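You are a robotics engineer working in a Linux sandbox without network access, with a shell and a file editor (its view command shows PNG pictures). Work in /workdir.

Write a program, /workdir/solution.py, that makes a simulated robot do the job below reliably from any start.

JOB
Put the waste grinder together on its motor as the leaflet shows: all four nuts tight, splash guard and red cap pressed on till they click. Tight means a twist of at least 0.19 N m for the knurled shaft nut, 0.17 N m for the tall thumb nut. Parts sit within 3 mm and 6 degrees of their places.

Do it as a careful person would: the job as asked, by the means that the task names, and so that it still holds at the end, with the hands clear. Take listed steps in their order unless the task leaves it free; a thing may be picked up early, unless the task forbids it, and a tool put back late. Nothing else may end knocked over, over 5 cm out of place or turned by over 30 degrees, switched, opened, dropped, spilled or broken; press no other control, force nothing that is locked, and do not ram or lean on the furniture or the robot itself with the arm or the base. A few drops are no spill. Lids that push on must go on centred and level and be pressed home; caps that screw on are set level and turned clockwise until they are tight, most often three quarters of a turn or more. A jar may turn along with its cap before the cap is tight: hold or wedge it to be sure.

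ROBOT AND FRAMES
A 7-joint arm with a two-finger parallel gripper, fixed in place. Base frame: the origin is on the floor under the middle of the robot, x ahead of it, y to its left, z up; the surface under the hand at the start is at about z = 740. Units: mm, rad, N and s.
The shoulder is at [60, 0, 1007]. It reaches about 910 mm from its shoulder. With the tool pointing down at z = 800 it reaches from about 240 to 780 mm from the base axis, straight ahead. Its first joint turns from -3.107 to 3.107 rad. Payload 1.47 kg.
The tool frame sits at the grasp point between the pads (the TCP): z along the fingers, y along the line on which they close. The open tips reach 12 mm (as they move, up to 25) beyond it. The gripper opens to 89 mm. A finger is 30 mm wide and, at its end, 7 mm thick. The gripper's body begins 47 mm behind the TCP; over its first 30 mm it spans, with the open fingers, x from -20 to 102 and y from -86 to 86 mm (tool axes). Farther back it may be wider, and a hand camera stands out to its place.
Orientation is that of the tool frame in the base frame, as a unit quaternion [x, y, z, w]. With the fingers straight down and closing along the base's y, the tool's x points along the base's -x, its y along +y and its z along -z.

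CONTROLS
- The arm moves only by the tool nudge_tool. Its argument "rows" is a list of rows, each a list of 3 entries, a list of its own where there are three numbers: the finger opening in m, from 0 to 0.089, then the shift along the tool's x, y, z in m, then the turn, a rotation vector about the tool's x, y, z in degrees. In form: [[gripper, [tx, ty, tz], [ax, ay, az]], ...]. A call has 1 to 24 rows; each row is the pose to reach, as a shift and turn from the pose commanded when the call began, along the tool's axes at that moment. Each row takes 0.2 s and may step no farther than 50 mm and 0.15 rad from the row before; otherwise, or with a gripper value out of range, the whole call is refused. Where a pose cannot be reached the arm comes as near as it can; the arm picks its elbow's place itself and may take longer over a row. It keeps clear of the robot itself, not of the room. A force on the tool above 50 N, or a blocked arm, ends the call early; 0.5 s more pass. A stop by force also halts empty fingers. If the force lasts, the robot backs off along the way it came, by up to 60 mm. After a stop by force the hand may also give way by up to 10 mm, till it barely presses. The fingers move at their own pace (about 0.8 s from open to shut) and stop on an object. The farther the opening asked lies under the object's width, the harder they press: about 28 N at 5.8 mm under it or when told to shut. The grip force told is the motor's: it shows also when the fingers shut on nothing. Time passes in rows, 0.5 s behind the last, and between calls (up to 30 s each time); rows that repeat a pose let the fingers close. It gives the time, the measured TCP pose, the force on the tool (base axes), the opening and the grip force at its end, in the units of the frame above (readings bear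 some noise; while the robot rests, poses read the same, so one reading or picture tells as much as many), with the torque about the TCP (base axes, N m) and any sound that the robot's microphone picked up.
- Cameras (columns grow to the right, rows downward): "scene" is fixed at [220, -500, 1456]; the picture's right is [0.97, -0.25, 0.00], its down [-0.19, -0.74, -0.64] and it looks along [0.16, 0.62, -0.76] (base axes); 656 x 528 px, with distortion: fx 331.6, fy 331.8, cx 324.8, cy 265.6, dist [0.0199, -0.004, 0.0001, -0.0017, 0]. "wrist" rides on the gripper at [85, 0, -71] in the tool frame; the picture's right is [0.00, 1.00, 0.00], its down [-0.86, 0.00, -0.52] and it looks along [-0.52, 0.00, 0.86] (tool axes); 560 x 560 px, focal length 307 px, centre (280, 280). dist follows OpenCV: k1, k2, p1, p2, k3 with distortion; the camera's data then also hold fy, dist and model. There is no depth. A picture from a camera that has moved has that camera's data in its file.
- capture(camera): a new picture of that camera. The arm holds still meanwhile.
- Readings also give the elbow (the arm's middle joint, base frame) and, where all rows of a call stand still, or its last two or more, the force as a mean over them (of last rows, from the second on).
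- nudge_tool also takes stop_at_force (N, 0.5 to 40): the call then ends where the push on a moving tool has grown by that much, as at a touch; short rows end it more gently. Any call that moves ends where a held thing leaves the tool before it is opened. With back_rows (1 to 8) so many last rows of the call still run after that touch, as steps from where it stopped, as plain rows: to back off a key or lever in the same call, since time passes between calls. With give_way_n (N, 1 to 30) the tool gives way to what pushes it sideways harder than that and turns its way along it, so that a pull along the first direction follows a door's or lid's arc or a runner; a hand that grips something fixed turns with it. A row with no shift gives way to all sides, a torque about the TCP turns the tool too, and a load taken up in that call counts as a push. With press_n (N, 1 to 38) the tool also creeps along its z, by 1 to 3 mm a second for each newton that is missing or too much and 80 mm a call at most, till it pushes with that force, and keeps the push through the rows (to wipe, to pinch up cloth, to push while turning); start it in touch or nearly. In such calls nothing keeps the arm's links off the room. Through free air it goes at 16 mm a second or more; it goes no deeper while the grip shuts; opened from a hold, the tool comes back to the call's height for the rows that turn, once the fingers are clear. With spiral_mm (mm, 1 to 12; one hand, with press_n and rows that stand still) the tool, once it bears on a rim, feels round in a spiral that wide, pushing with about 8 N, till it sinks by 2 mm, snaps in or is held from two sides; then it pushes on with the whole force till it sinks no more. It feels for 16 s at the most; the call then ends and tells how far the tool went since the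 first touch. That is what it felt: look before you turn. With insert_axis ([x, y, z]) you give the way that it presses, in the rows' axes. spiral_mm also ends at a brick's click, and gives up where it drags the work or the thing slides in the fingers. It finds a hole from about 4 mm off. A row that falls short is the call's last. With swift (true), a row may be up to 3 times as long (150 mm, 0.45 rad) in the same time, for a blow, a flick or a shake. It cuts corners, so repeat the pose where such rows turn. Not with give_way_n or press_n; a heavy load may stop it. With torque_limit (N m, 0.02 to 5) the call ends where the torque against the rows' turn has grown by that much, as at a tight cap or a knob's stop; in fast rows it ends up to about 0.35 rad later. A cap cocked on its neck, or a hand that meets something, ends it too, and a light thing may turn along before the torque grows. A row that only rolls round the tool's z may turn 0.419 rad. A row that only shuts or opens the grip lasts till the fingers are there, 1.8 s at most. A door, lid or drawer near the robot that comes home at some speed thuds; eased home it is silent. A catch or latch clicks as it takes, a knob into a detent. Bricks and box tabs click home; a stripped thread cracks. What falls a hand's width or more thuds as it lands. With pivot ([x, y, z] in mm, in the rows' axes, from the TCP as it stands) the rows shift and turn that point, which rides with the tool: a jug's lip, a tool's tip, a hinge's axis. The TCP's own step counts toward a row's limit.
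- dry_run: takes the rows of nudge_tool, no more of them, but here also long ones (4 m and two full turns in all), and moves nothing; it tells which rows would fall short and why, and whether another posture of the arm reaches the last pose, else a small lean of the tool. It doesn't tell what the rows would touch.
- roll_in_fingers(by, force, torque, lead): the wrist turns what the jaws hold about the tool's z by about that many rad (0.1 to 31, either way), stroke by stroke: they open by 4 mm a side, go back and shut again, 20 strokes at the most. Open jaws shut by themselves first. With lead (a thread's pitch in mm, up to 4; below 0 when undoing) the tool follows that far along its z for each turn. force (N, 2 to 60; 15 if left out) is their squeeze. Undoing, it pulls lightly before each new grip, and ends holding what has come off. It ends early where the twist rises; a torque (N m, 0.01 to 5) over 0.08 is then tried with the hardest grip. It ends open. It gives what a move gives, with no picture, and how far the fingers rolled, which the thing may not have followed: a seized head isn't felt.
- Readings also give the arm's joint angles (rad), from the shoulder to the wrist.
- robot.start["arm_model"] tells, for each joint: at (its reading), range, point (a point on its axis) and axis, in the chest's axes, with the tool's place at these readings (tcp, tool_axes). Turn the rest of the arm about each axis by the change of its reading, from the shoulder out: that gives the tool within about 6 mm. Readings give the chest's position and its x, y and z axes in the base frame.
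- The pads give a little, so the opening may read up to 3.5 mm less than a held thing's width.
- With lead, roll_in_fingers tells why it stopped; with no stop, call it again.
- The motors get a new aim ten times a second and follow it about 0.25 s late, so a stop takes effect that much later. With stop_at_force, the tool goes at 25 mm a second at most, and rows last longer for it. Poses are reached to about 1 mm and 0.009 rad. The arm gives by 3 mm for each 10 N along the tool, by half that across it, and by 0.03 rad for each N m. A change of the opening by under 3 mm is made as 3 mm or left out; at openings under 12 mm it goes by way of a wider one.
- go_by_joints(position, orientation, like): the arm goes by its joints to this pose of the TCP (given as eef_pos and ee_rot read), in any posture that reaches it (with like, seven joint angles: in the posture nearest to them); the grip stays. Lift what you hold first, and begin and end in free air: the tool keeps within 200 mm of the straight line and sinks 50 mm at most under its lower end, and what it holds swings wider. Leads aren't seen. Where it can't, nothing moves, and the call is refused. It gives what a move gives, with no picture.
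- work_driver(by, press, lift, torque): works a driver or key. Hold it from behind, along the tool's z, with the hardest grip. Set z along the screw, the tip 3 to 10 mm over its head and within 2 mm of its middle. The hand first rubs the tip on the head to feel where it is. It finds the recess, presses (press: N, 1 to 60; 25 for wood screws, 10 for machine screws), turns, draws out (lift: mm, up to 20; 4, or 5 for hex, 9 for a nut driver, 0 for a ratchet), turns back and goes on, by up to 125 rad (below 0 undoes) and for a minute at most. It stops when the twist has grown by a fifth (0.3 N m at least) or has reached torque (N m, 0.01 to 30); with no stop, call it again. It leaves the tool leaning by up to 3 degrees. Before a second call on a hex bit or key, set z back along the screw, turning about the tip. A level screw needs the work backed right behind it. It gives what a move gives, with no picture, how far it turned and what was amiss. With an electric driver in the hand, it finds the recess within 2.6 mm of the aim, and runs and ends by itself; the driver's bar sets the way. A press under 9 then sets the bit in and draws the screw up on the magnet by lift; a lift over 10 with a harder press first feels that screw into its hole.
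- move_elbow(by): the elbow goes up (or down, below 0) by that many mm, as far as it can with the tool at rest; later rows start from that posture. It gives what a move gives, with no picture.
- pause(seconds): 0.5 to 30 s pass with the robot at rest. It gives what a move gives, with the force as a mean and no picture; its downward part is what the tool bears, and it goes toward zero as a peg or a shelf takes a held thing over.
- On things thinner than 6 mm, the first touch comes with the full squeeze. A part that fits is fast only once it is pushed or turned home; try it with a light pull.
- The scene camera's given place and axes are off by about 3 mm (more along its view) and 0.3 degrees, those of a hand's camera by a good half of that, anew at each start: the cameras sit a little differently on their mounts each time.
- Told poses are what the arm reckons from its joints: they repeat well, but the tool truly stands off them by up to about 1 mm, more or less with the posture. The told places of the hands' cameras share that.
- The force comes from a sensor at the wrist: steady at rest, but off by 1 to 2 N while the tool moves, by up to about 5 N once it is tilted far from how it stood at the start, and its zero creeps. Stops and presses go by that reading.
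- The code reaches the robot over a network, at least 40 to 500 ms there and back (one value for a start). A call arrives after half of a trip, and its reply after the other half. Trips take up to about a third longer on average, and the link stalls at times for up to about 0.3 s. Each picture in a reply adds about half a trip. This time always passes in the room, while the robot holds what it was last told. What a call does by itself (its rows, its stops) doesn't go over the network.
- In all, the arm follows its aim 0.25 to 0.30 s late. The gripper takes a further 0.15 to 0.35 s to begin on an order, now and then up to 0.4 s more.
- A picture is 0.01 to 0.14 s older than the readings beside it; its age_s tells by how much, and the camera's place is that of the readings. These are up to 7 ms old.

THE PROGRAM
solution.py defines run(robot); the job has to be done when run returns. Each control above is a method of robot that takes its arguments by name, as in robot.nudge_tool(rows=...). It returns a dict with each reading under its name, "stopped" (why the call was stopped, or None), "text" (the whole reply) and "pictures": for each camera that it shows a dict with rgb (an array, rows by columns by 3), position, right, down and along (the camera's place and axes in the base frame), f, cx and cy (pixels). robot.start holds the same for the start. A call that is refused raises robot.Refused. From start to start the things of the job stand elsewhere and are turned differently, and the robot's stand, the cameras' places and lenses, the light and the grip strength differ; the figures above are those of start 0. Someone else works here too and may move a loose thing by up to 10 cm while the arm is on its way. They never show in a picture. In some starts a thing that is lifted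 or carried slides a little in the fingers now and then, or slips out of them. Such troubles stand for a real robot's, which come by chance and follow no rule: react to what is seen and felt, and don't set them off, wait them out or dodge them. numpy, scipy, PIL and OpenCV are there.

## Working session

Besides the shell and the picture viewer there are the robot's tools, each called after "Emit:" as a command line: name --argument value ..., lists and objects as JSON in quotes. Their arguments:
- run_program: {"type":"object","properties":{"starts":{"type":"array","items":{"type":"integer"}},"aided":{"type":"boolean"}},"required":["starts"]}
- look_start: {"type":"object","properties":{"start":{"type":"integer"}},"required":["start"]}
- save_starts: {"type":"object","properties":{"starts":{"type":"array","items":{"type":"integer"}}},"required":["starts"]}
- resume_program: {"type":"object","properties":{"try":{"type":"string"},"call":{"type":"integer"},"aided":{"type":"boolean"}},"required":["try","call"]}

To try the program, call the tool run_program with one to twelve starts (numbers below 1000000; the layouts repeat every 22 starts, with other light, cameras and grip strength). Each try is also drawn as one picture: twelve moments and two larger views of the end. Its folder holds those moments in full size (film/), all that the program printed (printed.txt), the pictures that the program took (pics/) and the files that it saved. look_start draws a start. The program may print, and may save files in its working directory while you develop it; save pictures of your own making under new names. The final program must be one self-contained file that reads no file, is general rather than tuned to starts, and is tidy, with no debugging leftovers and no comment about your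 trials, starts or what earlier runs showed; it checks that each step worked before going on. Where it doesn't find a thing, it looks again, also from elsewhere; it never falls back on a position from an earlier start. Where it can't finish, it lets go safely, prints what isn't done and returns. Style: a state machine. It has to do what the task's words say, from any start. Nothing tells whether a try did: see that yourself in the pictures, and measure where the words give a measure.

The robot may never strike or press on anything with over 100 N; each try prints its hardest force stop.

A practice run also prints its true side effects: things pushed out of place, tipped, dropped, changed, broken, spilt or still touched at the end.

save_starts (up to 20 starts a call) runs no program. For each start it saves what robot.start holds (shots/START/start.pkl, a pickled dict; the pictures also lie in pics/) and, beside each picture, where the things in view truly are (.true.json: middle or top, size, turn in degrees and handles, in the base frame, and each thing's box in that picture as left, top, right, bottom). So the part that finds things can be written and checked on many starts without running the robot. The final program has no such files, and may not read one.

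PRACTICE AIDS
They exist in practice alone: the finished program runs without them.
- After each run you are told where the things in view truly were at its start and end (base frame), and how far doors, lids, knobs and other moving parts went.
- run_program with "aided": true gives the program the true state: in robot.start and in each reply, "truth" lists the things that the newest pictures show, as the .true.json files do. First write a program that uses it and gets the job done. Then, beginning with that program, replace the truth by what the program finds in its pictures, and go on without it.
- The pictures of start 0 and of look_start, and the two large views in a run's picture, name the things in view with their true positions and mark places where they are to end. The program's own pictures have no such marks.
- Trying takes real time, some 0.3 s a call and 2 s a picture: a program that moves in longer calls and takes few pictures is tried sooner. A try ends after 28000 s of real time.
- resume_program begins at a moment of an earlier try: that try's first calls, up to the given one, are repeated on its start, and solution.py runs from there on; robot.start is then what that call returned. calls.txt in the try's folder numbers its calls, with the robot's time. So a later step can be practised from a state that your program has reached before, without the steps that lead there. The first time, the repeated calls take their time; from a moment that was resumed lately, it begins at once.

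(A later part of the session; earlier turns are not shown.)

```bash
cd /workdir; cat src/70_look* src/80_job*
```

```text
# ---------------------------------------------------------------- looking round

LOOKOUTS = np.array([(-220, -140), (-80, -360), (-80, -300), (0, -220), (0, -60),
                     (-160, 20), (-160, 220), (-80, 220), (0, 220)])
FOUND, GONE = 0.43, 0.24


def outward(point):
    return math.atan2(point[1] - SHOULDER[1], point[0] - SHOULDER[0])


def moved_by(before, after):
    """The farthest that any point of a thing has moved."""
    return np.linalg.norm(after.skin - before.skin, axis=1).max()


class Looker(Mover):
    """Finds the bench and keeps track of the things on it."""

    def __init__(self, robot):
        super().__init__(robot)
        self.bench, self.rounds = None, 0

    def others(self, thing):
        return [other for other in self.obstacles if other is not thing]

    def lacking(self, kind):
        return STOCK[kind] - sum(thing.kind == kind for thing in self.loose + self.built)

    def draw_in(self):
        """Brings the hand near the shoulder, where no wall is, and the elbow up; returns that place."""
        home = shift(*SHOULDER) @ rz(outward(self.arm.pose[:3, 3])) @ shift(270, 0, 150)
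        self.arm.move(shift(*(home - self.arm.pose)[:3, 3]) @ self.arm.pose)
        self.arm.swing(home @ facing(0))
        return home

    def spot_motor(self, home, lean):
        """The motor as it shows in pictures from near the shoulder, or None."""
        def in_reach(thing):
            return 250 < apart(thing.pose, shift(*SHOULDER)) < 850

        found = []
        for heading in (0, 0.75, -0.75):
            self.arm.swing(home @ shift(60, 0, 60) @ facing(heading, lean))
            found += candidates([self.arm.picture()], "motor", (home @ shift(250))[:3, 3], 520, 4, allowed=in_reach)
        return max((each for each in found if each.seen > 300 and each.score > FOUND),
                   key=lambda each: each.score, default=None)

    def measure_motor(self, rough):
        """The motor, measured from three sides; this also shows how the camera sits on the hand."""
        over = drawn_in(shift(*rough.pose[:2, 3], TABLE + 205) @ facing(outward(rough.pose[:3, 3])))
        views = []
        for roll in (-2.1, 0, 2.1):
            self.travel(over @ rz(roll))
            views.append(self.arm.picture())
        motor, mount = gauge_motor(views, rough.pose)
        if motor.score < FOUND:
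            return None
        self.arm.mount = mount
        return motor

    def look_down(self, x, y):
        """A picture from high over a place in the bench frame."""
        place = self.bench @ shift(x, y)
        out = max(apart(place, shift(*SHOULDER)), 380)
        eye = shift(*SHOULDER[:2], TABLE + 390) @ rz(outward(place[:3, 3])) @ shift(out)
        tool = eye @ facing(0, 0.54)
        self.travel(drawn_in(shift(*(eye - tool @ CAMERA)[:3, 3]) @ tool))
        return self.arm.picture()

    def look_round(self):
        """Pictures of the whole bench, each time from other places."""
        aside = min(self.rounds, 1) * 45 * np.array([math.cos(2.4 * self.rounds), math.sin(2.4 * self.rounds)])
        self.rounds += 1
        return [self.look_down(x, min(y, LOOKOUTS[:, 1].max())) for x, y in LOOKOUTS + aside]

    def vacant(self, thing):
        """Whether the thing would lie on the bench, and not in a known one."""
        middle = thing.bounds[0][None]
        x, y, _ = apply(inv(self.bench), middle)[0]
        return -262 < x < 320 and -385 < y < 330 and all(
            other.distance(middle)[0] > 4.5 * (other.kind == "thumb nut") for other in self.loose + self.built)

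    def discover(self, views, middle, reach):
        """Adds what is lacking and shows in the views."""
        for kind in filter(self.lacking, STOCK):
            found = candidates(views, kind, middle, reach, self.lacking(kind) + 3, self.obstacles, self.vacant)
            if kind == "thumb nut":
                pegs = [peg for thing in self.loose if thing.kind == "holder" for peg in thing.pose @ PEGS]
                stood = [refit(Thing(kind, peg), views, self.obstacles, 3) for peg in pegs]
                found = sorted(found + [each for each in stood if painted(each, views)], key=lambda each: -each.score)
            for thing in found:
                if self.lacking(kind) and thing.score > FOUND and self.vacant(thing):
                    self.loose.append(thing)

    def gone(self, thing, views):
        """Whether the views show the thing's place well, and the thing isn't there."""
        views = [view for view in views if view.sample(view.free, view.project(thing.skin)).mean() > 0.8]
        if not views:
            return False
        seen = refit(thing, views, self.others(thing))
        shown = seen.seen > 0.6 * sum(len(view.edges_of(seen)[0]) for view in views)
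        return shown and (seen.score < GONE or np.linalg.norm(seen.bounds[0] - thing.bounds[0]) > 9)

    def refresh(self, views, middle, reach):
        """Forgets what is gone and finds what is lacking round a place; tells whether all has stayed as it was."""
        before = self.loose
        self.loose = [thing for thing in before
                      if np.abs(thing.bounds[0] - middle).max() > reach or not self.gone(thing, views)]
        self.discover(views, middle, reach)
        return self.loose == before

    def follow_base(self, base, view):
        """Measures anew what the held part goes on; returns how that has moved."""
        others = self.others(base) + [self.carried()]
        seen = max((fit(base, [view], (3, 3, 0.03, 1e-4, 1e-4, 0.04), window, others) for window in (4, 12)),
                   key=lambda each: each.score)
        if seen.seen < 60:
            return np.eye(4)
        if seen.score < GONE:
            raise Trouble(f"the {base.kind} is not where it was")
        change = seen.pose @ inv(base.pose)
        for thing in self.built if base.kind in ("motor", "hopper") else [base]:
            thing.pose = change @ thing.pose
        return change


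# ---------------------------------------------------------------- handling a part

NEAR = 35.0
IN_HAND = (2.0, 0.3, 2.0, 0.015, 0.08, 0.01)
PITCH = 1.25


class Fitter(Looker):
    """Takes parts, and seats, screws and presses them."""

    def __init__(self, robot):
        super().__init__(robot)
        self.move = None

    def holding(self):
        return self.arm.squeeze > 2 and -4 < self.arm.opening - self.move.hold.width < 3

    def check_hold(self):
        if not self.holding():
            raise Trouble(f"the {self.move.thing.kind} is not in the fingers")

    def follow_slide(self, view):
        """Takes note of how the part has slid in the fingers since it was gripped."""
        part = self.carried()
        seen = fit(part, [view], IN_HAND, 6, axes=self.arm.pose)
        if moved_by(part, seen) > 99:
            self.held.pose = inv(self.arm.pose) @ seen.pose

    def tool_for(self, pose):
        return pose @ inv(self.held.pose)

    def height_over(self, pose):
        return self.carried().pose[2, 3] - pose[2, 3]

    def feel_in(self):
        """Presses the part down and feels round with it, till it sinks."""
        down = -self.arm.aim[2, :3]
        self.arm.follow([self.arm.aim] * 2, press_n=12, spiral_mm=3, insert_axis=down.tolist())

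    def lower(self, touch, searches):
        """Lowers the part till it bears at a pose, feeling round where it is held up; tells whether it got there."""
        for _ in range(7):
            before = self.height_over(touch)
            met = self.arm.rise(-before - 5, stop_at_force=5)
            self.check_hold()
            if self.height_over(touch) < 2.5:
                return bool(met)
            if before - self.height_over(touch) < 1:
                if not searches:
                    break
                searches -= 1
                self.feel_in()
                self.arm.rise(1)
        return False

    def press(self):
        """Pushes down harder and harder; tells whether the part has clicked."""
        start, clicks, rest = self.arm.aim, self.arm.clicks, self.arm.force[2]
        for depth in np.arange(1.5, 20, 1.5):
            if self.arm.follow([shift(z=-depth) @ start]) or self.arm.clicks > clicks or self.arm.force[2] - rest > 36:
                break
        self.arm.move(shift(z=-1) @ start)
        return self.arm.clicks > clicks

    def let_go(self):
        """Opens the fingers and rises off the part."""
        self.arm.set_jaw(self.move.hold.width + RELEASE_GAP)
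        self.held = None
        self.climb(self.arm.aim, 0, NEAR)


class Wrench:
    """Turns a held nut about its axis, stroke by stroke, and follows it down its thread."""

    def __init__(self, arm, nut, width, step, obstacles):
        self.arm, self.step, self.gap = arm, step, width + RELEASE_GAP
        self.tool, self.centre, self.stride = shift(z=-0.5) @ arm.aim, nut.pose[:3, 3], 0.135
        if tilt_of(self.tool) > math.pi - 0.02:
            self.tool, self.stride = shift(*self.tool[:3, 3]) @ facing(heading_of(self.tool)), 0.39
        self.angle = self.total = 0.0
        self.first, self.last = (self.swing_room(way, obstacles) for way in (-1, 1))
        self.rest_force, self.rest_moment = arm.force, arm.moment

    def swing_room(self, way, obstacles):
        """How far the hand can turn one way round the nut."""
        angles = way * np.linspace(0, 1.35, 11)
        tools = shift(z=[[0], [-self.step.proud]]) @ turned(self.tool, self.centre, angles)
        joints, _, good = posture(tools)
        good &= (np.abs(joints[..., 6]) < 2.95) & (np.abs(joints - joints[:, :1]).max(-1) < 2)
        good &= clearances(tools, joints, hand_balls(self.gap), obstacles).min(-1) > 0.5
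        return angles[max(np.argmin(np.r_[good.all(0), False]) - 1, 2)]

    def pose(self, angle, total):
        return shift(z=-min(PITCH * total / TURN, self.step.proud + 1)) @ turned(self.tool, self.centre, angle)

    def angles_to(self, end):
        return np.linspace(self.angle, end, 1 + math.ceil(abs(end - self.angle) / self.stride + 1e-6))[1:]

    def turn(self, end, **options):
        """Turns the nut till the hand is at an angle; tells whether it was stopped."""
        poses = [self.pose(angle, self.total + angle - self.angle) for angle in self.angles_to(end)]
        stopped = self.arm.follow(poses, **options)
        if stopped:
            end = -heading_of(self.arm.pose @ inv(self.tool))
        self.angle, self.total = end, self.total + end - self.angle
        return bool(stopped)

    def centre_up(self):
        """Shifts the axis of turning toward where the nut pulls the hand."""
        pull = (self.arm.pose - self.arm.aim)[:3, 3] + 0.15 * (self.arm.force - self.rest_force)
        step = np.clip(0.5 * pull, -1.5, 1.5) * [1, 1, 0]
        self.centre, self.tool = self.centre + step, shift(*step) @ self.tool

    def twist(self):
        """The twist about the nut's axis."""
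        lever = (self.arm.pose[:3, 3] - self.centre) / 1000
        return (self.arm.moment - self.rest_moment + np.cross(lever, self.arm.force - self.rest_force))[2]

    def regrip(self):
        """Takes the nut anew for a full stroke."""
        self.arm.follow([self.pose(self.angle, self.total)], jaw=self.gap)
        self.arm.follow([self.pose(angle, self.total) for angle in self.angles_to(self.first)])
        self.angle, self.rest_force, self.rest_moment = self.first, self.arm.force, self.arm.moment
        self.arm.set_jaw(0)
        self.centre_up()

    def tighten(self):
        """Turns in small steps till the nut is well tight or the fingers slip on it; returns the twist."""
        self.regrip()
        twists = [0.0]
        while self.angle < self.last and twists[-1] < self.step.twist + 0.1 and min(twists[-8:]) < self.step.twist:
            self.turn(self.angle + 0.05)
            twists.append(self.twist())
        return twists[-1]

    def run_home(self):
        """Screws the nut down; tells whether it has become tight."""
        self.arm.move(self.tool)
        while self.total < (self.step.proud / PITCH + 3) * TURN:
            if not self.turn(self.last, torque_limit=0.13):
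                self.centre_up()
            elif self.tighten() > self.step.twist:
                return True
            self.regrip()
        return False


# ---------------------------------------------------------------- the job

PATIENCE = 12


class Job(Fitter):
    """The state machine: each state returns the next one."""

    def __init__(self, robot):
        super().__init__(robot)
        self.todo, self.tries, self.surveyed = list(LEAFLET), 0, False

    def run(self):
        state = self.find_motor
        while state:
            try:
                state = state()
            except (Trouble, self.arm.robot.Refused) as trouble:
                print(f"Trouble: {trouble}")
                self.tries += 1
                state = self.recover if self.tries <= PATIENCE else self.give_up

    def base(self, step):
        """The thing that the step's part goes on."""
        return next((thing for thing in self.built + self.loose if thing.kind == step.on), None)

    def find_motor(self):
        home = self.draw_in()
        for lean in (0.8, 0.55, 1.0):
            rough = self.spot_motor(home, lean)
            self.built = [rough] if rough else []
            motor = rough and self.measure_motor(rough)
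            if motor:
                self.built, self.bench, self.room = [motor], motor.pose, [Thing("room", motor.pose)]
                return self.survey
        raise Trouble("the motor is not to be seen")

    def survey(self):
        views = []
        for _ in range(2):
            views += self.look_round()
            if len(self.room) == 1:
                leaflet = find_leaflet(views, self.bench)
                self.room += [leaflet, Thing("easel", leaflet.pose)]
            self.refresh(views, (self.bench @ shift(30, -30))[:3, 3], 440)
            if not any(map(self.lacking, STOCK)):
                break
        self.surveyed = True
        return self.plan

    def plan(self):
        if not self.todo:
            return self.finish
        self.tries += 1
        if self.tries > PATIENCE:
            return self.give_up
        if not self.surveyed and any(map(self.lacking, STOCK)):
            return self.survey
        step = self.todo[0]
        things = [thing for thing in self.loose if thing.kind == step.kind]
        upright = [thing for thing in things if not thing.lying]
        self.move = (cheapest(self.way_aside(thing) for thing in self.loose if thing.leaning)
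                     or cheapest(self.way_to(thing, step) for thing in upright)
                     or cheapest(self.way_to(thing, STAND_UP) for thing in things if thing.lying)
                     or cheapest(map(self.way_aside, things))
                     or cheapest(self.way_aside(other) for thing in things for other in self.crowding(thing)))
        if not self.move:
            raise Trouble(f"no way to take the {step.kind}" if things else f"no {step.kind} is to be seen")
        return self.approach

    def way_to(self, thing, step):
        base = self.base(step)
        return base and plan_move(thing, step, base.pose @ step.seats, self.others(thing))

    def way_aside(self, thing):
        """A move to a roomy place on the table, where the part can be taken as its step needs."""
        step = next(step for step in self.todo if step.kind == thing.kind)
        base = self.base(step) or self.built[0]
        heading = outward(thing.pose[:3, 3]) + math.pi if thing.lying else heading_of(base.pose @ step.seats[0])
        goals, extras = free_places(thing, self.bench, self.others(thing), heading)
        return plan_move(thing, Step(thing.kind, "table", goals, 20), goals, self.others(thing), extras)

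    def crowding(self, thing):
        """The part nearest to the thing."""
        parts = [other for other in self.loose if other is not thing and other.kind != "holder"]
        return sorted(parts, key=lambda other: other.distance(thing.skin).min())[:1]

    def approach(self):
        move, arm = self.move, self.arm
        arm.set_jaw(move.hold.width + move.hold.gap)
        height = self.arrive(move.tool, NEAR)
        views = [arm.picture()]
        self.surveyed = False
        if not self.refresh(views, move.thing.bounds[0], 160):
            return self.plan
        if self.climb(move.tool, height, NEAR, stop_at_force=8):
            raise Trouble(f"something is in the way over the {move.thing.kind}")
        views.append(arm.picture())
        seen = refit(move.thing, views if move.thing.lying else views[1:], self.others(move.thing), 8)
        if seen.score < GONE or moved_by(move.thing, seen) > 12:
            self.loose.remove(move.thing)
            return self.plan
        off, move.tool = moved_by(move.thing, seen), seen.pose @ inv(move.thing.pose) @ move.tool
        move.thing.pose = seen.pose
        return self.grip if off < 5 else self.plan

    def grip(self):
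        move, arm = self.move, self.arm
        self.climb(move.tool, NEAR, 15, stop_at_force=6) or arm.move(move.tool, stop_at_force=6)
        if arm.pose[2, 3] > move.tool[2, 3] + 2:
            raise Trouble(f"the fingers met something by the {move.thing.kind}")
        arm.set_jaw(move.hold.shut)
        self.check_hold()
        self.loose.remove(move.thing)
        pose = inv(arm.pose) @ move.thing.pose
        pose[1, 3] = (inv(move.tool) @ move.thing.pose)[1, 3]
        self.held = replace(arm.picture().traced(Thing(move.thing.kind, arm.pose @ pose)), pose=pose)
        return self.carry

    def carry(self):
        move, arm = self.move, self.arm
        self.lift()
        self.check_hold()
        tool = self.tool_for(move.goal)
        height = self.arrive(tool, move.step.drop)
        self.check_hold()
        if self.climb(tool, height, move.step.drop, stop_at_force=8):
            raise Trouble(f"the {move.thing.kind} met something on its way down")
        return self.align

    def align(self):
        move, arm = self.move, self.arm
        view = arm.picture()
        self.check_hold()
        self.follow_slide(view)
        if self.base(move.step):
            move.goal = self.follow_base(self.base(move.step), view) @ move.goal
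        arm.move(shift(z=move.step.drop) @ self.tool_for(move.goal))
        return self.seat

    def seat(self):
        step = self.move.step
        if not self.lower(shift(z=step.proud) @ self.move.goal, 2 * (step.on != "table")):
            raise Trouble(f"the {step.kind} does not go onto its seat")
        return self.screw if step.twist else self.push if step.clicks else self.release

    def screw(self):
        move = self.move
        if not Wrench(self.arm, self.carried(), move.hold.width, move.step, self.obstacles).run_home():
            raise Trouble(f"the {move.thing.kind} does not get tight")
        return self.release

    def push(self):
        move, arm = self.move, self.arm
        if move.hold.aside:
            self.let_go()
            lid = Thing(move.thing.kind, move.goal)
            tools = grips(lid, GUARD_PRESS, circle(24), [0], LEANS)
            tool = tools[effort(tools, GUARD_PRESS.width, self.obstacles, 15).argmin()]
            arm.set_jaw(GUARD_PRESS.width)
            self.climb(tool, self.arrive(tool, 15), 10)
            arm.move(shift(z=-3) @ tool, stop_at_force=5)
        if not self.press():
            raise Trouble(f"the {move.thing.kind} does not click")
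        return self.release

    def release(self):
        if self.held:
            self.let_go()
        else:
            self.arm.rise(NEAR)
        return self.check

    def check(self):
        move = self.move
        part = Thing(move.thing.kind, move.goal)
        seen = fit(part, [self.arm.picture()], (2, 2, 0.03, 1e-4, 1e-4, 0.1), 6, self.obstacles)
        if seen.score < GONE:
            raise Trouble(f"the {part.kind} is not where it was put")
        if move.step is self.todo[0]:
            self.built.append(part)
            self.todo.pop(0)
            self.tries = 0
        else:
            self.loose.append(part)
        return self.plan

    def recover(self):
        if self.held and self.holding():
            self.put_back()
        self.held = None
        self.arm.set_jaw(self.arm.opening + RELEASE_GAP)
        return self.survey if self.bench is not None else self.find_motor

    def put_back(self):
        """Sets the held part down where it was taken."""
        thing = self.move.thing
        tool = self.tool_for(thing.pose)
        self.climb(tool, self.arrive(tool, 15), 15, stop_at_force=8)
        self.arm.move(shift(z=-3) @ tool, stop_at_force=5)
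        self.let_go()
        self.loose.append(thing)

    def give_up(self):
        try:
            self.recover()
            self.lift()
        except (Trouble, self.arm.robot.Refused) as trouble:
            print(f"Trouble: {trouble}")
        print("Not done: " + ", ".join(step.kind for step in self.todo))

    def finish(self):
        self.lift()
        print("The grinder is together.")


def run(robot):
    Job(robot).run()
```

```bash
cd /workdir; cat dev/log.py dev/aid.py dev/rec.py dev/lib.py; cat tmp/lg.sh tmp/t21.py; ls runs | tail -20; ls runs/026_start46
```

```text
# ---- dev logging (never in the final file)
import pickle,time,traceback
np.set_printoptions(precision=2,suppress=True,linewidth=200)
LOG=open('log.txt','w'); DEV=dict(n=0,truth=[],ims=[],job=None,view=None,t=0,pics=[])
def log(*a): print(*a,file=LOG,flush=True)
def U(P): return (untwist(P)*[1,1,1,57.3,57.3,57.3]).round(1)
SKIP=('t','eef_pos','ee_rot','contact_force','moment','opening','grasp_force','joint angles','elbow','chest position','chest axes','mean force','joints allow a turn about the tool\'s z of')
_read=Arm.read
def read(s,r):
    _read(s,r); DEV['t']=r['t']
    ex=[l for l in r['text'].splitlines() if l.split(':')[0] not in SKIP and 'truth' not in l[:8] and not l.startswith('picture') and 'as much as was asked' not in l]
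    if ex: log('      >',DEV['n'],' | '.join(ex)[:230].replace('the commanded pose is now the measured one',''))
    DEV['n']+=1
    if DEV['n']>1150: raise SystemExit('cap')
    DEV['last']=r
    DEV.setdefault('trace',[]).append((DEV['n']-1,r['t'],s.pose,getattr(s,'aim',s.pose),s.force,s.moment,s.opening,s.squeeze,s.joints))
Arm.read=read
_pic=Arm.picture
def pic(s):
    r=s.robot.capture(camera='wrist'); v=View(r['pictures']['wrist'],s.opening); v.correct(s.mount); DEV['view']=v; j=DEV['job']; DEV['n']+=1; DEV['last']=r; DEV['truth']=r.get('truth') or []
    DEV['pics'].append(dict(n=DEV['n']-1,state=DEV.get('state'),pic={k:x for k,x in DEV['last']['pictures']['wrist'].items() },opening=s.opening,tool=s.pose,mount=s.mount.copy(),truth=DEV['last'].get('truth'),
        things=[(t.kind,t.pose.copy(),w) for w,L in(('loose',j.loose),('built',j.built),('room',j.room)) for t in L],held=j.held and (j.held.kind,j.held.pose.copy()),target=j.move and (j.move.thing.kind,j.move.thing.pose.copy(),j.move.goal.copy(),j.move.step.on)))
    return v
Arm.picture=pic
def terr(t):
    """believed minus true, by the box middle"""
    c=[x for x in DEV['truth'] if NAMES.get(x['name'])==t.kind]
    if not c: return ''
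    sk=apply(inv(t.pose),t.skin); mid=apply(t.pose,(sk.max(0)+sk.min(0))[None]/2)[0]
    x=min(c,key=lambda x:np.linalg.norm(mid-x['centre'])); e=mid-x['centre']
    return 'ERR[%.1f %.1f %.1f]'%tuple(e)+(' tilt%d'%x['tilt'] if x.get('tilt') else '')+(' yaw%.1f'%math.degrees(wrap(2*(heading_of(t.pose)-heading_of(from_truth(x).pose)))/2) if t.kind in('lug','plate','hopper','holder','motor') else '')
_fit=fit
def fit(thing,views,*a,**k):
    f=_fit(thing,views,*a,**k); DEV.setdefault('fits',[]).append((thing,f)); return f
def show(things,txt,**k):
    DEV['ims'].append(label(drawn(DEV['view'],things,others=things,N=200,**k),'%d %s'%(DEV['n']-1,txt)))
def wrapstate(name):
    f=getattr(Job,name)
    def g(s):
        DEV['job']=s; DEV['state']=name; DEV['fits']=[]; n=DEV['n0']=DEV['n']; t0=time.process_time(); a=s.arm; m=s.move; h0=s.held and s.held.pose.copy()
        try: nx=f(s)
        except Exception as e:
            log('%4d %-8s TROUBLE %r open %.1f sq %.1f F'%(n,name,e,a.opening,a.squeeze),a.force); 
            if name in('align','check','grip'): show([x[1] for x in DEV['fits'][-2:]],'TROUBLE')
            raise
        F=DEV['fits']; o=[]
        if name=='find_motor': o=['%.2f'%s.built[0].score,U(s.bench),U(a.mount),terr(s.built[0])]
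        if name=='survey': o=[' '.join('%s%d%s'%(t.kind[:3],100*t.score,'L'*t.leaning) for t in s.loose),'lack',[k for k in STOCK if s.lacking(k)]]
        if name=='plan' and nx.__name__=='approach': m=s.move; o=['==',m.thing.kind,'->',m.step.on,'cost %.1f lean %d'%(m.cost,math.degrees(math.asin(m.tool[2,0]))),'j7 %.1f'%posture(m.tool)[0][6],'e'*(m.hold is LUG_BY_ENDS)]
        if name=='approach':
            G=[x for x in F if x[1].kind==m.thing.kind]; b=max(G[-4:] if m.thing.lying or m.thing.kind=='lug' else G[-1:],key=lambda x:x[1].score,default=None)
            if b: o=['%.2f/%d off %.1f'%(b[1].score,b[1].seen,moved_by(*b)),terr(b[1]),'top',' '.join('%s%d'%(x[1].kind[:3],100*x[1].score) for x in F if x[1].score<.4 and x[1].seen)[:60]]; show([b[1]],'pre %.2f'%b[1].score)
        if name=='grip': o=['open %.1f sq %.1f'%(a.opening,a.squeeze),len(s.held.marks[0]),terr(s.carried())]; show([s.carried()],'grip')
        if name=='align':
            o=['hand %.2f %.1f'%(F[0][1].score,moved_by(*F[0])),U(shift(*-(inv(a.pose)@F[0][0].pose)[:3,3])@inv(a.pose)@F[0][1].pose@inv(F[0][0].pose)@a.pose@shift(*(inv(a.pose)@F[0][0].pose)[:3,3])),terr(Thing(s.held.kind,DEV['pics'][-1]['tool']@s.held.pose))]
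            if len(F)>1 and s.base(m.step): 
                p0=[p for k,p,w in DEV['pics'][-1]['things'] if k==m.step.on][0]
                b=max((x[1] for x in F[-2:]),key=lambda x:x.score); o+=['| base %.2f/%d'%(b.score,b.seen),U(inv(p0)@b.pose)[[0,1,5]],terr(b)]
            show([x[1] for x in F[:1]+F[1:][-1:]],'align')
        if name=='seat': o=['n%d'%(DEV['n']-n),'over %.1f'%(s.height_over(m.goal)-m.step.proud),'dxy',U(inv(m.goal)@s.carried().pose)[:2],'F',a.force]
        if name=='check': f1=F[-1][1]; o=['%.2f/%d'%(f1.score,f1.seen),U(inv(m.goal)@f1.pose)[[0,1,5]],terr(Thing(f1.kind,m.goal))]; show([f1],'check',size=110)
        if name not in('release','carry','screw','push') and not(name=='plan' and not o): log('%4d %-8s'%(n,name),*o,'' if nx is None or name not in('approach',) or nx.__name__=='grip' else 'REPLAN','(%.0fs)'%(time.process_time()-t0) if time.process_time()-t0>4 else '')
        return nx
    g.__name__=name; setattr(Job,name,g)
for name in 'find_motor survey plan approach grip carry align seat screw push release check recover give_up finish'.split(): wrapstate(name)
_tight=Wrench.tighten
def tighten(s):
    n=len(DEV['trace']); r=_tight(s); log('     tighten %.2f turns %.2f range %.1f %.1f'%(r,s.total/TURN,s.first,s.last),'Mz',np.array([x[5][2] for x in DEV['trace'][n+1:]])[:22],'F',s.arm.force,'maxF %.0f'%max(np.hypot(*x[4][:2]) for x in DEV['trace'] if x[0]>DEV['n0'])); return r
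Wrench.tighten=tighten
_press=Fitter.press
def press(s):
    n=len(DEV['trace']); r=_press(s); log('     press',r,'Fz',np.array([x[4][2] for x in DEV['trace'][n:]]).round(),'z',np.array([x[2][2,3]-DEV['trace'][n-1][2][2,3] for x in DEV['trace'][n:]]).round(1)); return r
Fitter.press=press
_run=run
def run(robot):
    log('BEGIN',time.strftime('%H:%M:%S'))
    try: _run(robot)
    except Exception: log(traceback.format_exc()); raise
    finally:
        log('END',time.strftime('%H:%M:%S'),'calls',DEV['n'],'t',DEV['t'],'cpu %.0f'%time.process_time())
        if DEV['ims']: sheet(DEV['ims'],'sheet.png',8)
        pickle.dump((DEV['pics'],DEV['trace']),open('rec.pkl','wb'))

NAMES={'grinder motor':'motor','shaft seal':'seal','shaft spacer':'spacer','spinning plate':'plate','swivel lug':'lug','knurled shaft nut':'shaft nut','grind ring':'ring','grinder hopper':'hopper','tall thumb nut':'thumb nut','splash guard':'guard','inlet cap':'cap','nut holder':'holder'}
def from_truth(t):
    k=NAMES.get(t['name'])
    if not k: return None
    yaw=math.radians(t['yaw']); P=shift(t['centre'][0],t['centre'][1],t['foot_top_z'][0] if k!='thumb nut' else t['centre'][2])
    if k=='motor': P=P@rz(yaw+TURN/4)@shift(-14.5)
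    elif k=='hopper': P=P@rz(yaw+TURN/4)@shift(-7.5)
    elif k=='lug': P=P@rz(yaw)@shift(-4.5)
    elif k=='thumb nut': P=P@rz(yaw)@ry(math.radians(t['tilt']))@shift(0,0,-26.8)
    else: P=P@rz(yaw)
    return Thing(k,P)
def drawn(view,things,size=None,N=280,others=(),focus=None):
    uv=[view.project(apply(t.pose,view.edges_of(t,[o for o in others if o is not t])[0])) for t in things]
    allp=np.vstack(uv+[np.zeros((0,2))])
    if size=='all' or not len(allp): c=np.array([280,280]);h=280
    else: c=(allp.max(0)+allp.min(0))/2; h=size or (allp.max(0)-allp.min(0)).max()/2+12
    s=N/2/h; A=np.array([[s,0,N/2-c[0]*s],[0,s,N/2-c[1]*s]])
    im=cv2.warpAffine(view.rgb[...,::-1].copy(),A,(N,N),flags=cv2.INTER_CUBIC); im=(255*(im/255.)**.7).astype(np.uint8)
    for k,U in enumerate(uv):
        for p in U: cv2.circle(im,tuple(map(int,(A@[*p,1])*16)),10,[(0,255,0),(255,0,255),(0,255,255),(255,255,0)][k%4],-1,cv2.LINE_AA,4)
    return im
def sheet(ims,out,cols=5):
    ims=list(ims)
    while len(ims)%cols: ims.append(ims[0]*0)
    cv2.imwrite(out,np.vstack([np.hstack(ims[i:i+cols]) for i in range(0,len(ims),cols)]))
def label(im,s):
    cv2.putText(im,s,(3,13),0,.42,(0,0,0),3); cv2.putText(im,s,(3,13),0,.42,(0,255,255),1); return im
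def rec(run):
    P,T=pickle.load(open(glob.glob(f'/workdir/runs/{run}*/rec.pkl')[0],'rb')); return {p['n']:p for p in P},{x[0]:x for x in T}
def view_of(p):
    v=View(p['pic'],p['opening']); v.correct(p['mount']); return v
def things_of(p): return [Thing(k,P) for k,P,w in p['things']]
import glob,pickle,sys,time
exec(''.join(open(f).read() for f in sorted(glob.glob('/workdir/src/*.py'))))
exec(open('/workdir/dev/aid.py').read())
np.set_printoptions(precision=2,suppress=True,linewidth=170)
LAY=pickle.load(open('/workdir/tmp/lay.pkl','rb'))
exec(open('/workdir/dev/rec.py').read())
#!/bin/sh
# lg.sh run from to
awk -v a=$2 -v b=$3 '{ if ($1+0>0) n=$1+0; if (n>=a && n<=b) print }' runs/$1*/log.txt | grep -v 'recover\|BEGIN\|END' | sed 's/stopped in row/row/;s/ top  *$//;s/Trouble//;s/the commanded pose is now the measured one//;s/  */ /g;s/\[ /[/g;s/-0\.\([] ]\)/0\1/g;s/\([ []\)0\.\([] ]\)/\10\2/g' | cut -c1-180
exec(open('/workdir/dev/lib.py').read())
P,T=rec(sys.argv[1])
for a in sys.argv[2:]:
    lo,hi=map(int,a.split('-'))
    for n in range(lo,hi+1):
        if n in T: x=T[n]; print(n,x[1],x[2][:3,3].round(1),'aim-pose',(x[3]-x[2])[:3,3].round(1),'F',x[4],'M',x[5],x[6],x[7])
    print()
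021_start32
022_start27
022_start31
022_start33
022_start34
022_start35
022_start36
022_start37
022_start38
022_start39
022_start40
022_start41
022_start42
023_start0
024_start0
025_start0
026_start44
026_start46
026_start47
026_start48
calls.txt
film
film.png
log.txt
pics
printed.txt
rec.pkl
sheet.png
solution.py
```

View /workdir/start0/pics/000_scene.png

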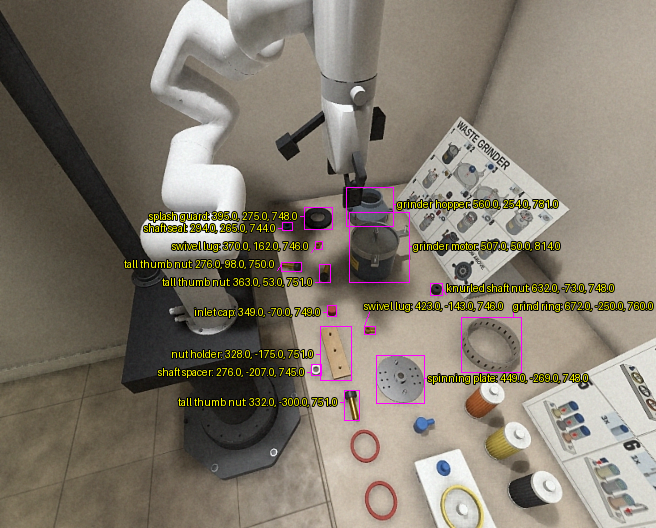

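```bash
cd /workdir; tmp/lg.sh 026_start47 30 140 | head -50; echo; tmp/lg.sh 026_start48 60 160 | head -40
```

```text
 34 plan == seal -> motor cost 5.3 lean 0 j7 0.1 
 34 approach 0.70/88 off 1.7 ERR[2.2 0.3 0.5]
 39 grip open 28.1 sq 6.8 54 ERR[1.4 0.9 -0.5] tilt1 
 46 align hand 0.47 5.4 [-3.9 0 3.1 0 -2.4 0 ] ERR[2.2 0.4 -0.6] tilt1 | base 0.62/497 [0.2 -0.4 -0.1] ERR[1.5 -0.1 0.5] yaw0.0 
 48 seat n1 over 0.1 dxy [0.4 0.4] F [0 -0.2 0.4] 
 51 check 0.73/67 [0.1 -0.4 0 ] ERR[0.8 0.0 -0.5] 
 52 plan == spacer -> motor cost 5.7 lean -8 j7 0.0 
 52 approach 0.70/71 off 1.5 ERR[1.4 1.1 0.0]
 58 grip open 21.6 sq 28.3 42 ERR[1.5 1.0 0.0] 
 65 align hand 0.79 0.8 [0.2 -0.3 0.6 0.2 0.2 0 ] ERR[1.9 0.0 0.2] | base 0.65/553 [0.1 0.2 0.1] ERR[1.6 0.2 0.5] yaw0.1 
 67 seat n1 over 1.0 dxy [-0.1 0.3] F [-0.7 -0.2 0.8] 
 70 check 0.74/53 [-0.2 -0.3 0 ] ERR[1.9 0.2 -1.0] 
 71 plan == plate -> motor cost 4.8 lean 0 j7 -0.1 
 71 approach 0.54/218 off 2.8 ERR[1.1 0.1 0.2] yaw1.5
 77 grip TROUBLE ('the fingers met something by the plate') open 37.7 sq 0.0 F [-0.6 -0.8 5.1]
 80 survey hop71 pla73 rin62 gua69 hol78 thu70 thu65 thu64 cap83 sha77 lug74 lug72 lack [] 
 99 plan == plate -> motor cost 4.8 lean 0 j7 -0.2 
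 99 approach 0.55/217 off 5.2 ERR[1.1 -0.3 0.2] yaw2.1 top REPLAN 
 104 plan == plate -> motor cost 4.8 lean 0 j7 -0.2 
 104 approach 0.55/216 off 0.7 ERR[1.4 -0.1 0.1] yaw1.7
 110 grip TROUBLE ('the fingers met something by the plate') open 37.7 sq 0.0 F [-0.3 0.1 0.3]
 113 survey hop71 pla73 rin62 gua69 hol78 thu70 thu65 thu64 cap83 sha77 lug74 lug72 lack [] 
 132 plan == plate -> motor cost 4.8 lean 0 j7 -0.1 
 132 approach 0.17/216 off 2.2 ERR[2.4 7.2 0.1] yaw1.9 top pla38 pla17 REPLAN 
 137 survey hop71 rin62 gua69 hol78 thu70 thu65 thu64 cap83 sha77 lug74 lug72 pla70 lack [] (5s)

 65 align hand 0.68 1.9 [-1.3 -0.3 1.2 -0.2 -0.6 0 ] ERR[1.4 0.3 -0.5] tilt1 | base 0.63/433 [0.1 -0.2 0 ] ERR[1.1 0.4 0.5] yaw0.2 
 67 seat n2 over 0.6 dxy [0.4 0.2] F [0.1 -0.1 0.8] 
 71 check 0.73/68 [0.2 -0.1 0 ] ERR[0.4 0.4 -0.5] 
 72 plan == spacer -> motor cost 5.8 lean -7 j7 -0.6 
 72 approach 0.69/71 off 1.3 ERR[1.3 1.7 -0.0]
 78 grip open 21.8 sq 27.7 42 ERR[0.3 1.7 -0.0] 
 85 align hand 0.76 0.9 [-0.8 -0.1 0 -0.5 0.3 0 ] ERR[1.6 1.3 -0.4] | base 0.63/504 [0 -0.2 0.1] ERR[1.1 0.2 0.4] yaw0.2 
 87 seat n1 over 1.0 dxy [0.5 0.8] F [0.2 -0.2 1. ] 
 90 check 0.74/52 [0.1 0.1 0 ] ERR[0.4 0.1 -1.1] 
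 91 plan == plate -> motor cost 4.9 lean 0 j7 0.7 
 91 approach 0.59/229 off 2.4 ERR[0.9 -0.3 0.1] yaw0.0 top thu28 thu27 thu37 
 97 grip open 26.1 sq 27.5 147 ERR[0.8 -0.4 0.1] yaw0.0 
 104 align hand 0.68 0.9 [-0.4 0.6 0.3 0.1 -0.2 0 ] ERR[0.5 0.6 -0.7] yaw-0.9 | base 0.64/311 [0.3 0 0.2] ERR[1.4 0.3 0.4] yaw0.5 
 106 seat n1 over 1.0 dxy [0 -0.2] F [0.1 -0.2 -1.9] 
 109 check 0.71/218 [0.3 -0.6 0.1] ERR[0.7 0.3 -0.8] yaw-0.5 
 110 plan == lug -> plate cost 8.3 lean 0 j7 -0.4 
 110 approach 0.75/73 off 1.8 ERR[1.0 1.2 -0.5] yaw-0.1 top thu33 
 116 grip open 16.0 sq 28.1 39 ERR[0.1 1.2 -0.5] yaw-0.1 
 123 align hand 0.69 0.9 [-0.3 0 0.4 0.1 2. 0 ] ERR[-0.2 1.3 -0.3] yaw0.6 | base 0.61/143 [-0.1 -0.3 1.1] ERR[1.0 0.3 -0.8] yaw0.5 
 125 seat n1 over -1.1 dxy [0.8 0 ] F [0.4 1.3 1.5] 
 128 check 0.70/75 [-0.2 0.2 -1.5] ERR[-0.0 1.4 0.4] yaw0.5 
 129 plan == lug -> plate cost 7.0 lean 0 j7 -0.4 
 129 approach 0.39/87 off 2.9 ERR[-121.7 95.4 -0.5] yaw-89.2 top thu39 lug12 lug13 lug14 lug15 lug35 lug37 lug31 lug26 lug34 REPLAN 
 133 survey hop73 rin63 gua67 hol78 thu68 thu65 cap71 sha82 thu100 lug77 lack [] (5s)
 152 plan == lug -> plate cost 8.9 lean 0 j7 -1.1 
 152 approach TROUBLE ('something is in the way over the lug') open 30.0 sq 0.0 F [-1.3 -0.5 1.3]
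 157 survey hop73 rin63 gua67 hol78 thu68 thu65 cap71 sha82 thu100 lug77 lack [] 
```

```bash
cd /workdir; tmp/lg.sh 026_start46 230 1000 | grep -v '^ *>' | head -90
```

```text
 234 align hand 0.82 2.6 [-1.7 0.3 1.8 0.1 -0.6 0 ] ERR[-1.6 0.5 0.1] yaw-3.9 | base 0.58/185 [-0.5 -0.2 0.4] ERR[-0.1 0.5 -0.8] yaw-0.5 
 236 seat n1 over -0.7 dxy [-0.3 0.9] F [-0.2 0.4 2.5] 
 239 check 0.67/64 [-0.6 -0.4 2.9] ERR[-0.8 0.7 0.5] yaw-3.5 
 240 plan == shaft nut -> motor cost 4.6 lean 0 j7 -0.1 
 240 approach 0.76/66 off 2.5 ERR[0.3 1.1 -0.0]
 246 grip open 25.4 sq 28.2 41 ERR[1.3 1.1 -0.0] 
 253 align hand 0.81 1.6 [-0.5 -0.1 1.3 -0.5 0 0. ] ERR[-0.3 0.8 0.4] | base 0.65/381 [0 0.5 0.1] ERR[-0.5 0.4 0.5] yaw0.1 
 255 seat n1 over -0.7 dxy [0.4 0.3] F [0.3 0.7 1.2] 
 tighten 0.33 turns 6.10 range -1.4 1.4 Mz [-0.02 -0.02 0.12 0.14 0.12 0.08 0.13 0.14 0.14 0.08 0.16 0.19 0.23 0.31] F [1. 1.3 0.5] maxF 4
 331 check 0.70/67 [-0.6 0.5 0 ] ERR[0.1 1.0 -0.5] 
 332 plan == ring -> motor cost 5.9 lean 0 j7 -0.6 
 332 approach 0.61/238 off 0.9 ERR[0.7 0.3 -0.0]
 338 grip open 4.7 sq 27.1 140 ERR[0.8 0.3 -0.0] 
 345 align hand 0.77 2.2 [0.2 -1.1 0.9 1. -0.1 0 ] ERR[0.3 0.9 1.1] tilt1 | base 0.62/339 [-0.3 0 0 ] ERR[-0.7 0.1 0.5] yaw0.1 
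 347 seat n1 over 1.0 dxy [-0.4 -0.4] F [-0.1 0.2 -1.3] 
 350 check 0.72/170 [-0.7 0.4 0 ] ERR[-0.0 0.8 -1.0] 
 351 plan == hopper -> motor cost 2.4 lean 0 j7 -0.8 
 351 approach 0.66/792 off 0.8 ERR[-0.5 0.7 -0.7] yaw-0.4
 357 grip open 80.0 sq 27.9 532 ERR[-0.3 0.7 -0.7] yaw-0.4 
 364 align hand 0.77 1.1 [-0.7 0.7 0 0 -0.2 0.1] ERR[0.5 0.3 -0.9] yaw0.3 | base 0.58/205 [0.2 0.1 -0.2] ERR[-0.6 0.3 0.5] yaw-0.1 
 366 seat n1 over 0.4 dxy [0.8 0 ] F [0 0.3 -1.5] 
 369 check 0.63/772 [0.6 0.5 0 ] ERR[0.1 0.2 -1.3] yaw-0.1 
 370 plan == thumb nut -> holder cost 7.6 lean 23 j7 -1.9 (6s)
 370 approach 0.74/200 off 12.2 ERR[-0.2 0.1 -0.7] tilt82
 376 grip open 25.0 sq 27.9 65 ERR[-0.3 0.4 0.6] tilt82 
 383 align hand 0.76 1.5 [0.4 0.6 -1. 0.1 -0.3 0 ] ERR[0.5 0.3 -0.8] | base 0.42/163 [-0.5 -2.9 0.5] ERR[1.9 1.0 -0.0] yaw0.7 
 385 seat n1 over -0.7 dxy [0 -0.3] F [-0.3 0.4 1.7] 
 388 check 0.48/78 [-1.5 -0.4 0 ] ERR[-0.2 -0.5 0.3] 
 389 plan == thumb nut -> hopper cost 2.3 lean 0 j7 -0.1 
 389 approach 0.40/63 off 0.8 ERR[-0.5 0.2 0.3] top thu39 
 395 grip open 25.0 sq 28.0 36 ERR[0.3 0.5 0.3] tilt1 
 402 align hand 0.80 4.2 [-1.9 0.2 3.1 -0.3 0.8 0 ] ERR[-0.1 0.8 -0.0] tilt1 | base 0.58/275 [-1. 0.5 -0.2] ERR[-1.0 -0.2 -1.2] yaw-0.3 
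 404 seat n1 over 0.5 dxy [-1.3 0.4] F [0.1 0.3 1. ] 
 tighten 0.32 turns 6.09 range -1.4 1.4 Mz [0.01 -0.02 0.1 0.16 0.18 0.21 0.24 0.27 0.27 0.33] F [-0.3 0.1 0.3] maxF 6
 476 check 0.49/63 [-0.8 0.4 0 ] ERR[-0.9 0.3 -1.7] 
 477 plan == thumb nut -> holder cost 8.2 lean 38 j7 -2.2 
 477 approach 0.66/156 off 12.0 ERR[-0.5 -0.1 0.4] tilt82
 483 grip open 25.0 sq 27.6 51 ERR[0.5 -0.2 0.6] tilt82 
 490 align hand 0.70 3.6 [0.8 -0.2 -0.1 0 -3. 0 ] ERR[-0.5 0.2 0.9] tilt1 | base 0.45/218 [0.4 -1.3 -1.1] ERR[2.5 2.2 -0.0] yaw-0.4 
 492 seat n2 over 0.3 dxy [-0.4 0.3] F [-0.3 0.1 1.2] 
 496 check 0.60/85 [1. -0.8 0 ] ERR[1.9 1.2 0.3] 
 497 plan == thumb nut -> hopper cost 3.1 lean 0 j7 -0.1 
 497 approach 0.40/64 off 2.0 ERR[0.4 0.0 0.3]
 503 grip open 25.0 sq 27.9 34 ERR[0.5 -0.2 0.3] 
 510 align hand 0.71 5.0 [-1.7 0.4 4. -0.1 1.1 0 ] ERR[-0.6 0.8 0.9] tilt1 | base 0.59/521 [1.7 -0.5 0.2] ERR[0.6 0.7 -1.3] yaw-0.1 
 512 seat n2 over 0.2 dxy [0.1 0.6] F [-0.5 -0.2 0.6] 
 tighten 0.30 turns 6.08 range -1.4 1.4 Mz [-0.01 -0.01 0.14 0.16 0.23 0.29] F [0 -0.2 0.5] maxF 5
 581 check 0.41/63 [0.2 0.4 0 ] ERR[0.2 1.3 -1.8] 
 582 plan == thumb nut -> holder cost 8.4 lean 38 j7 2.4 
 582 approach 0.69/156 off 11.6 ERR[0.1 0.9 1.1] tilt82
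 588 grip open 25.0 sq 27.2 58 ERR[0.1 0.4 0.6] tilt82 
 595 align hand 0.63 3.7 [0.1 -0.2 -0.8 0.1 -3. -0.1] ERR[0.4 0.2 -0.7] | base 0.50/240 [-0.9 1.3 1.1] ERR[2.3 -0.3 -0.1] yaw0.7 
 597 seat n1 over -0.1 dxy [0.4 0.3] F [-0.5 0 1.1] 
 600 check 0.56/81 [-0.7 0.3 0 ] ERR[1.3 0.5 0.2] 
 601 plan == thumb nut -> hopper cost 3.0 lean 0 j7 -0.0 
 601 approach 0.43/63 off 0.7 ERR[0.5 0.6 0.2]
 607 grip open 25.0 sq 28.1 28 ERR[0.6 0.3 0.2] 
 614 align hand 0.79 0.9 [0 -0.1 0.7 0 0.2 0 ] ERR[-0.4 -0.5 -0.7] | base 0.64/530 [-0.2 0.8 -0.3] ERR[-0.1 1.1 -1.3] yaw-0.4 
 616 seat n1 over 0.4 dxy [1.2 0 ] F [-0.3 0 0.3] 
 tighten 0.33 turns 6.09 range -1.4 1.4 Mz [0 0.01 0.17 0.25 0.23 0.2 0.14 0.16 0.23 0.33] F [-0.3 -0.6 0.2] maxF 5
 688 check 0.47/63 [0.6 -0.8 0 ] ERR[-0.2 1.1 -1.8] 
 689 plan == guard -> hopper cost 3.2 lean 0 j7 -0.3 
 689 approach 0.41/262 off 0.2 ERR[0.1 0.2 -0.7]
 695 grip open 28.5 sq 27.9 161 ERR[1.1 1.2 -0.7] 
 702 align hand 0.71 1.9 [-0.8 -0.4 0.5 0.5 -1.5 0 ] ERR[1.4 0.5 -0.8] | base 0.79/275 [-0.1 -0.2 -0.9] ERR[0.1 0.8 -1.3] yaw-0.3 
 704 seat n1 over -0.5 dxy [0.3 0.6] F [0.1 0 1.1] 
 press True Fz [3. 5. 6. 8. 11. 13. 14. 17. 18. 20. 22. 2.] z [0 -0.1 0.1 0 -0.3 -0.4 -0.5 -0.5 -0.7 -0.9 -1.6 -0.8]
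 724 check 0.41/291 [0.2 0.2 0 ] ERR[0.0 0.4 -0.1] 
 725 plan == cap -> hopper cost 3.0 lean 0 j7 -0.2 
 725 approach 0.67/48 off 1.7 ERR[-0.1 1.7 0.3]
 730 grip open 21.4 sq 27.8 23 ERR[0.3 1.6 -0.7] 
 737 align TROUBLE ('the hopper is not where it was') open 21.4 sq 27.8 F [-0.4 0.2 0.5]
 745 survey hol70 cap77 lack [] 
 764 plan == cap -> hopper cost 3.0 lean 0 j7 -0.2 
 764 approach 0.64/48 off 0.3 ERR[-0.1 2.0 0.3]
 769 grip open 21.4 sq 27.4 22 ERR[0.4 1.1 -0.7] 
 776 align hand 0.87 0.1 [-0.1 0 0 0.1 -0.2 0 ] ERR[1.6 1.5 -0.1] | base 0.25/135 [-0.2 -0.3 0.3] ERR[0.1 -0.6 -1.3] yaw0.0 
 778 seat n2 over -0.3 dxy [0.9 1.2] F [0.3 0.4 0.6] 
 press True Fz [2. 4. 6. 9. 9. -1.] z [-0.1 -0.2 -0.2 -0.3 -1.3 -1.3]
 788 check 0.63/35 [0.9 1.8 0 ] ERR[-0.5 0.3 -0.1] 
 789 finish 
```

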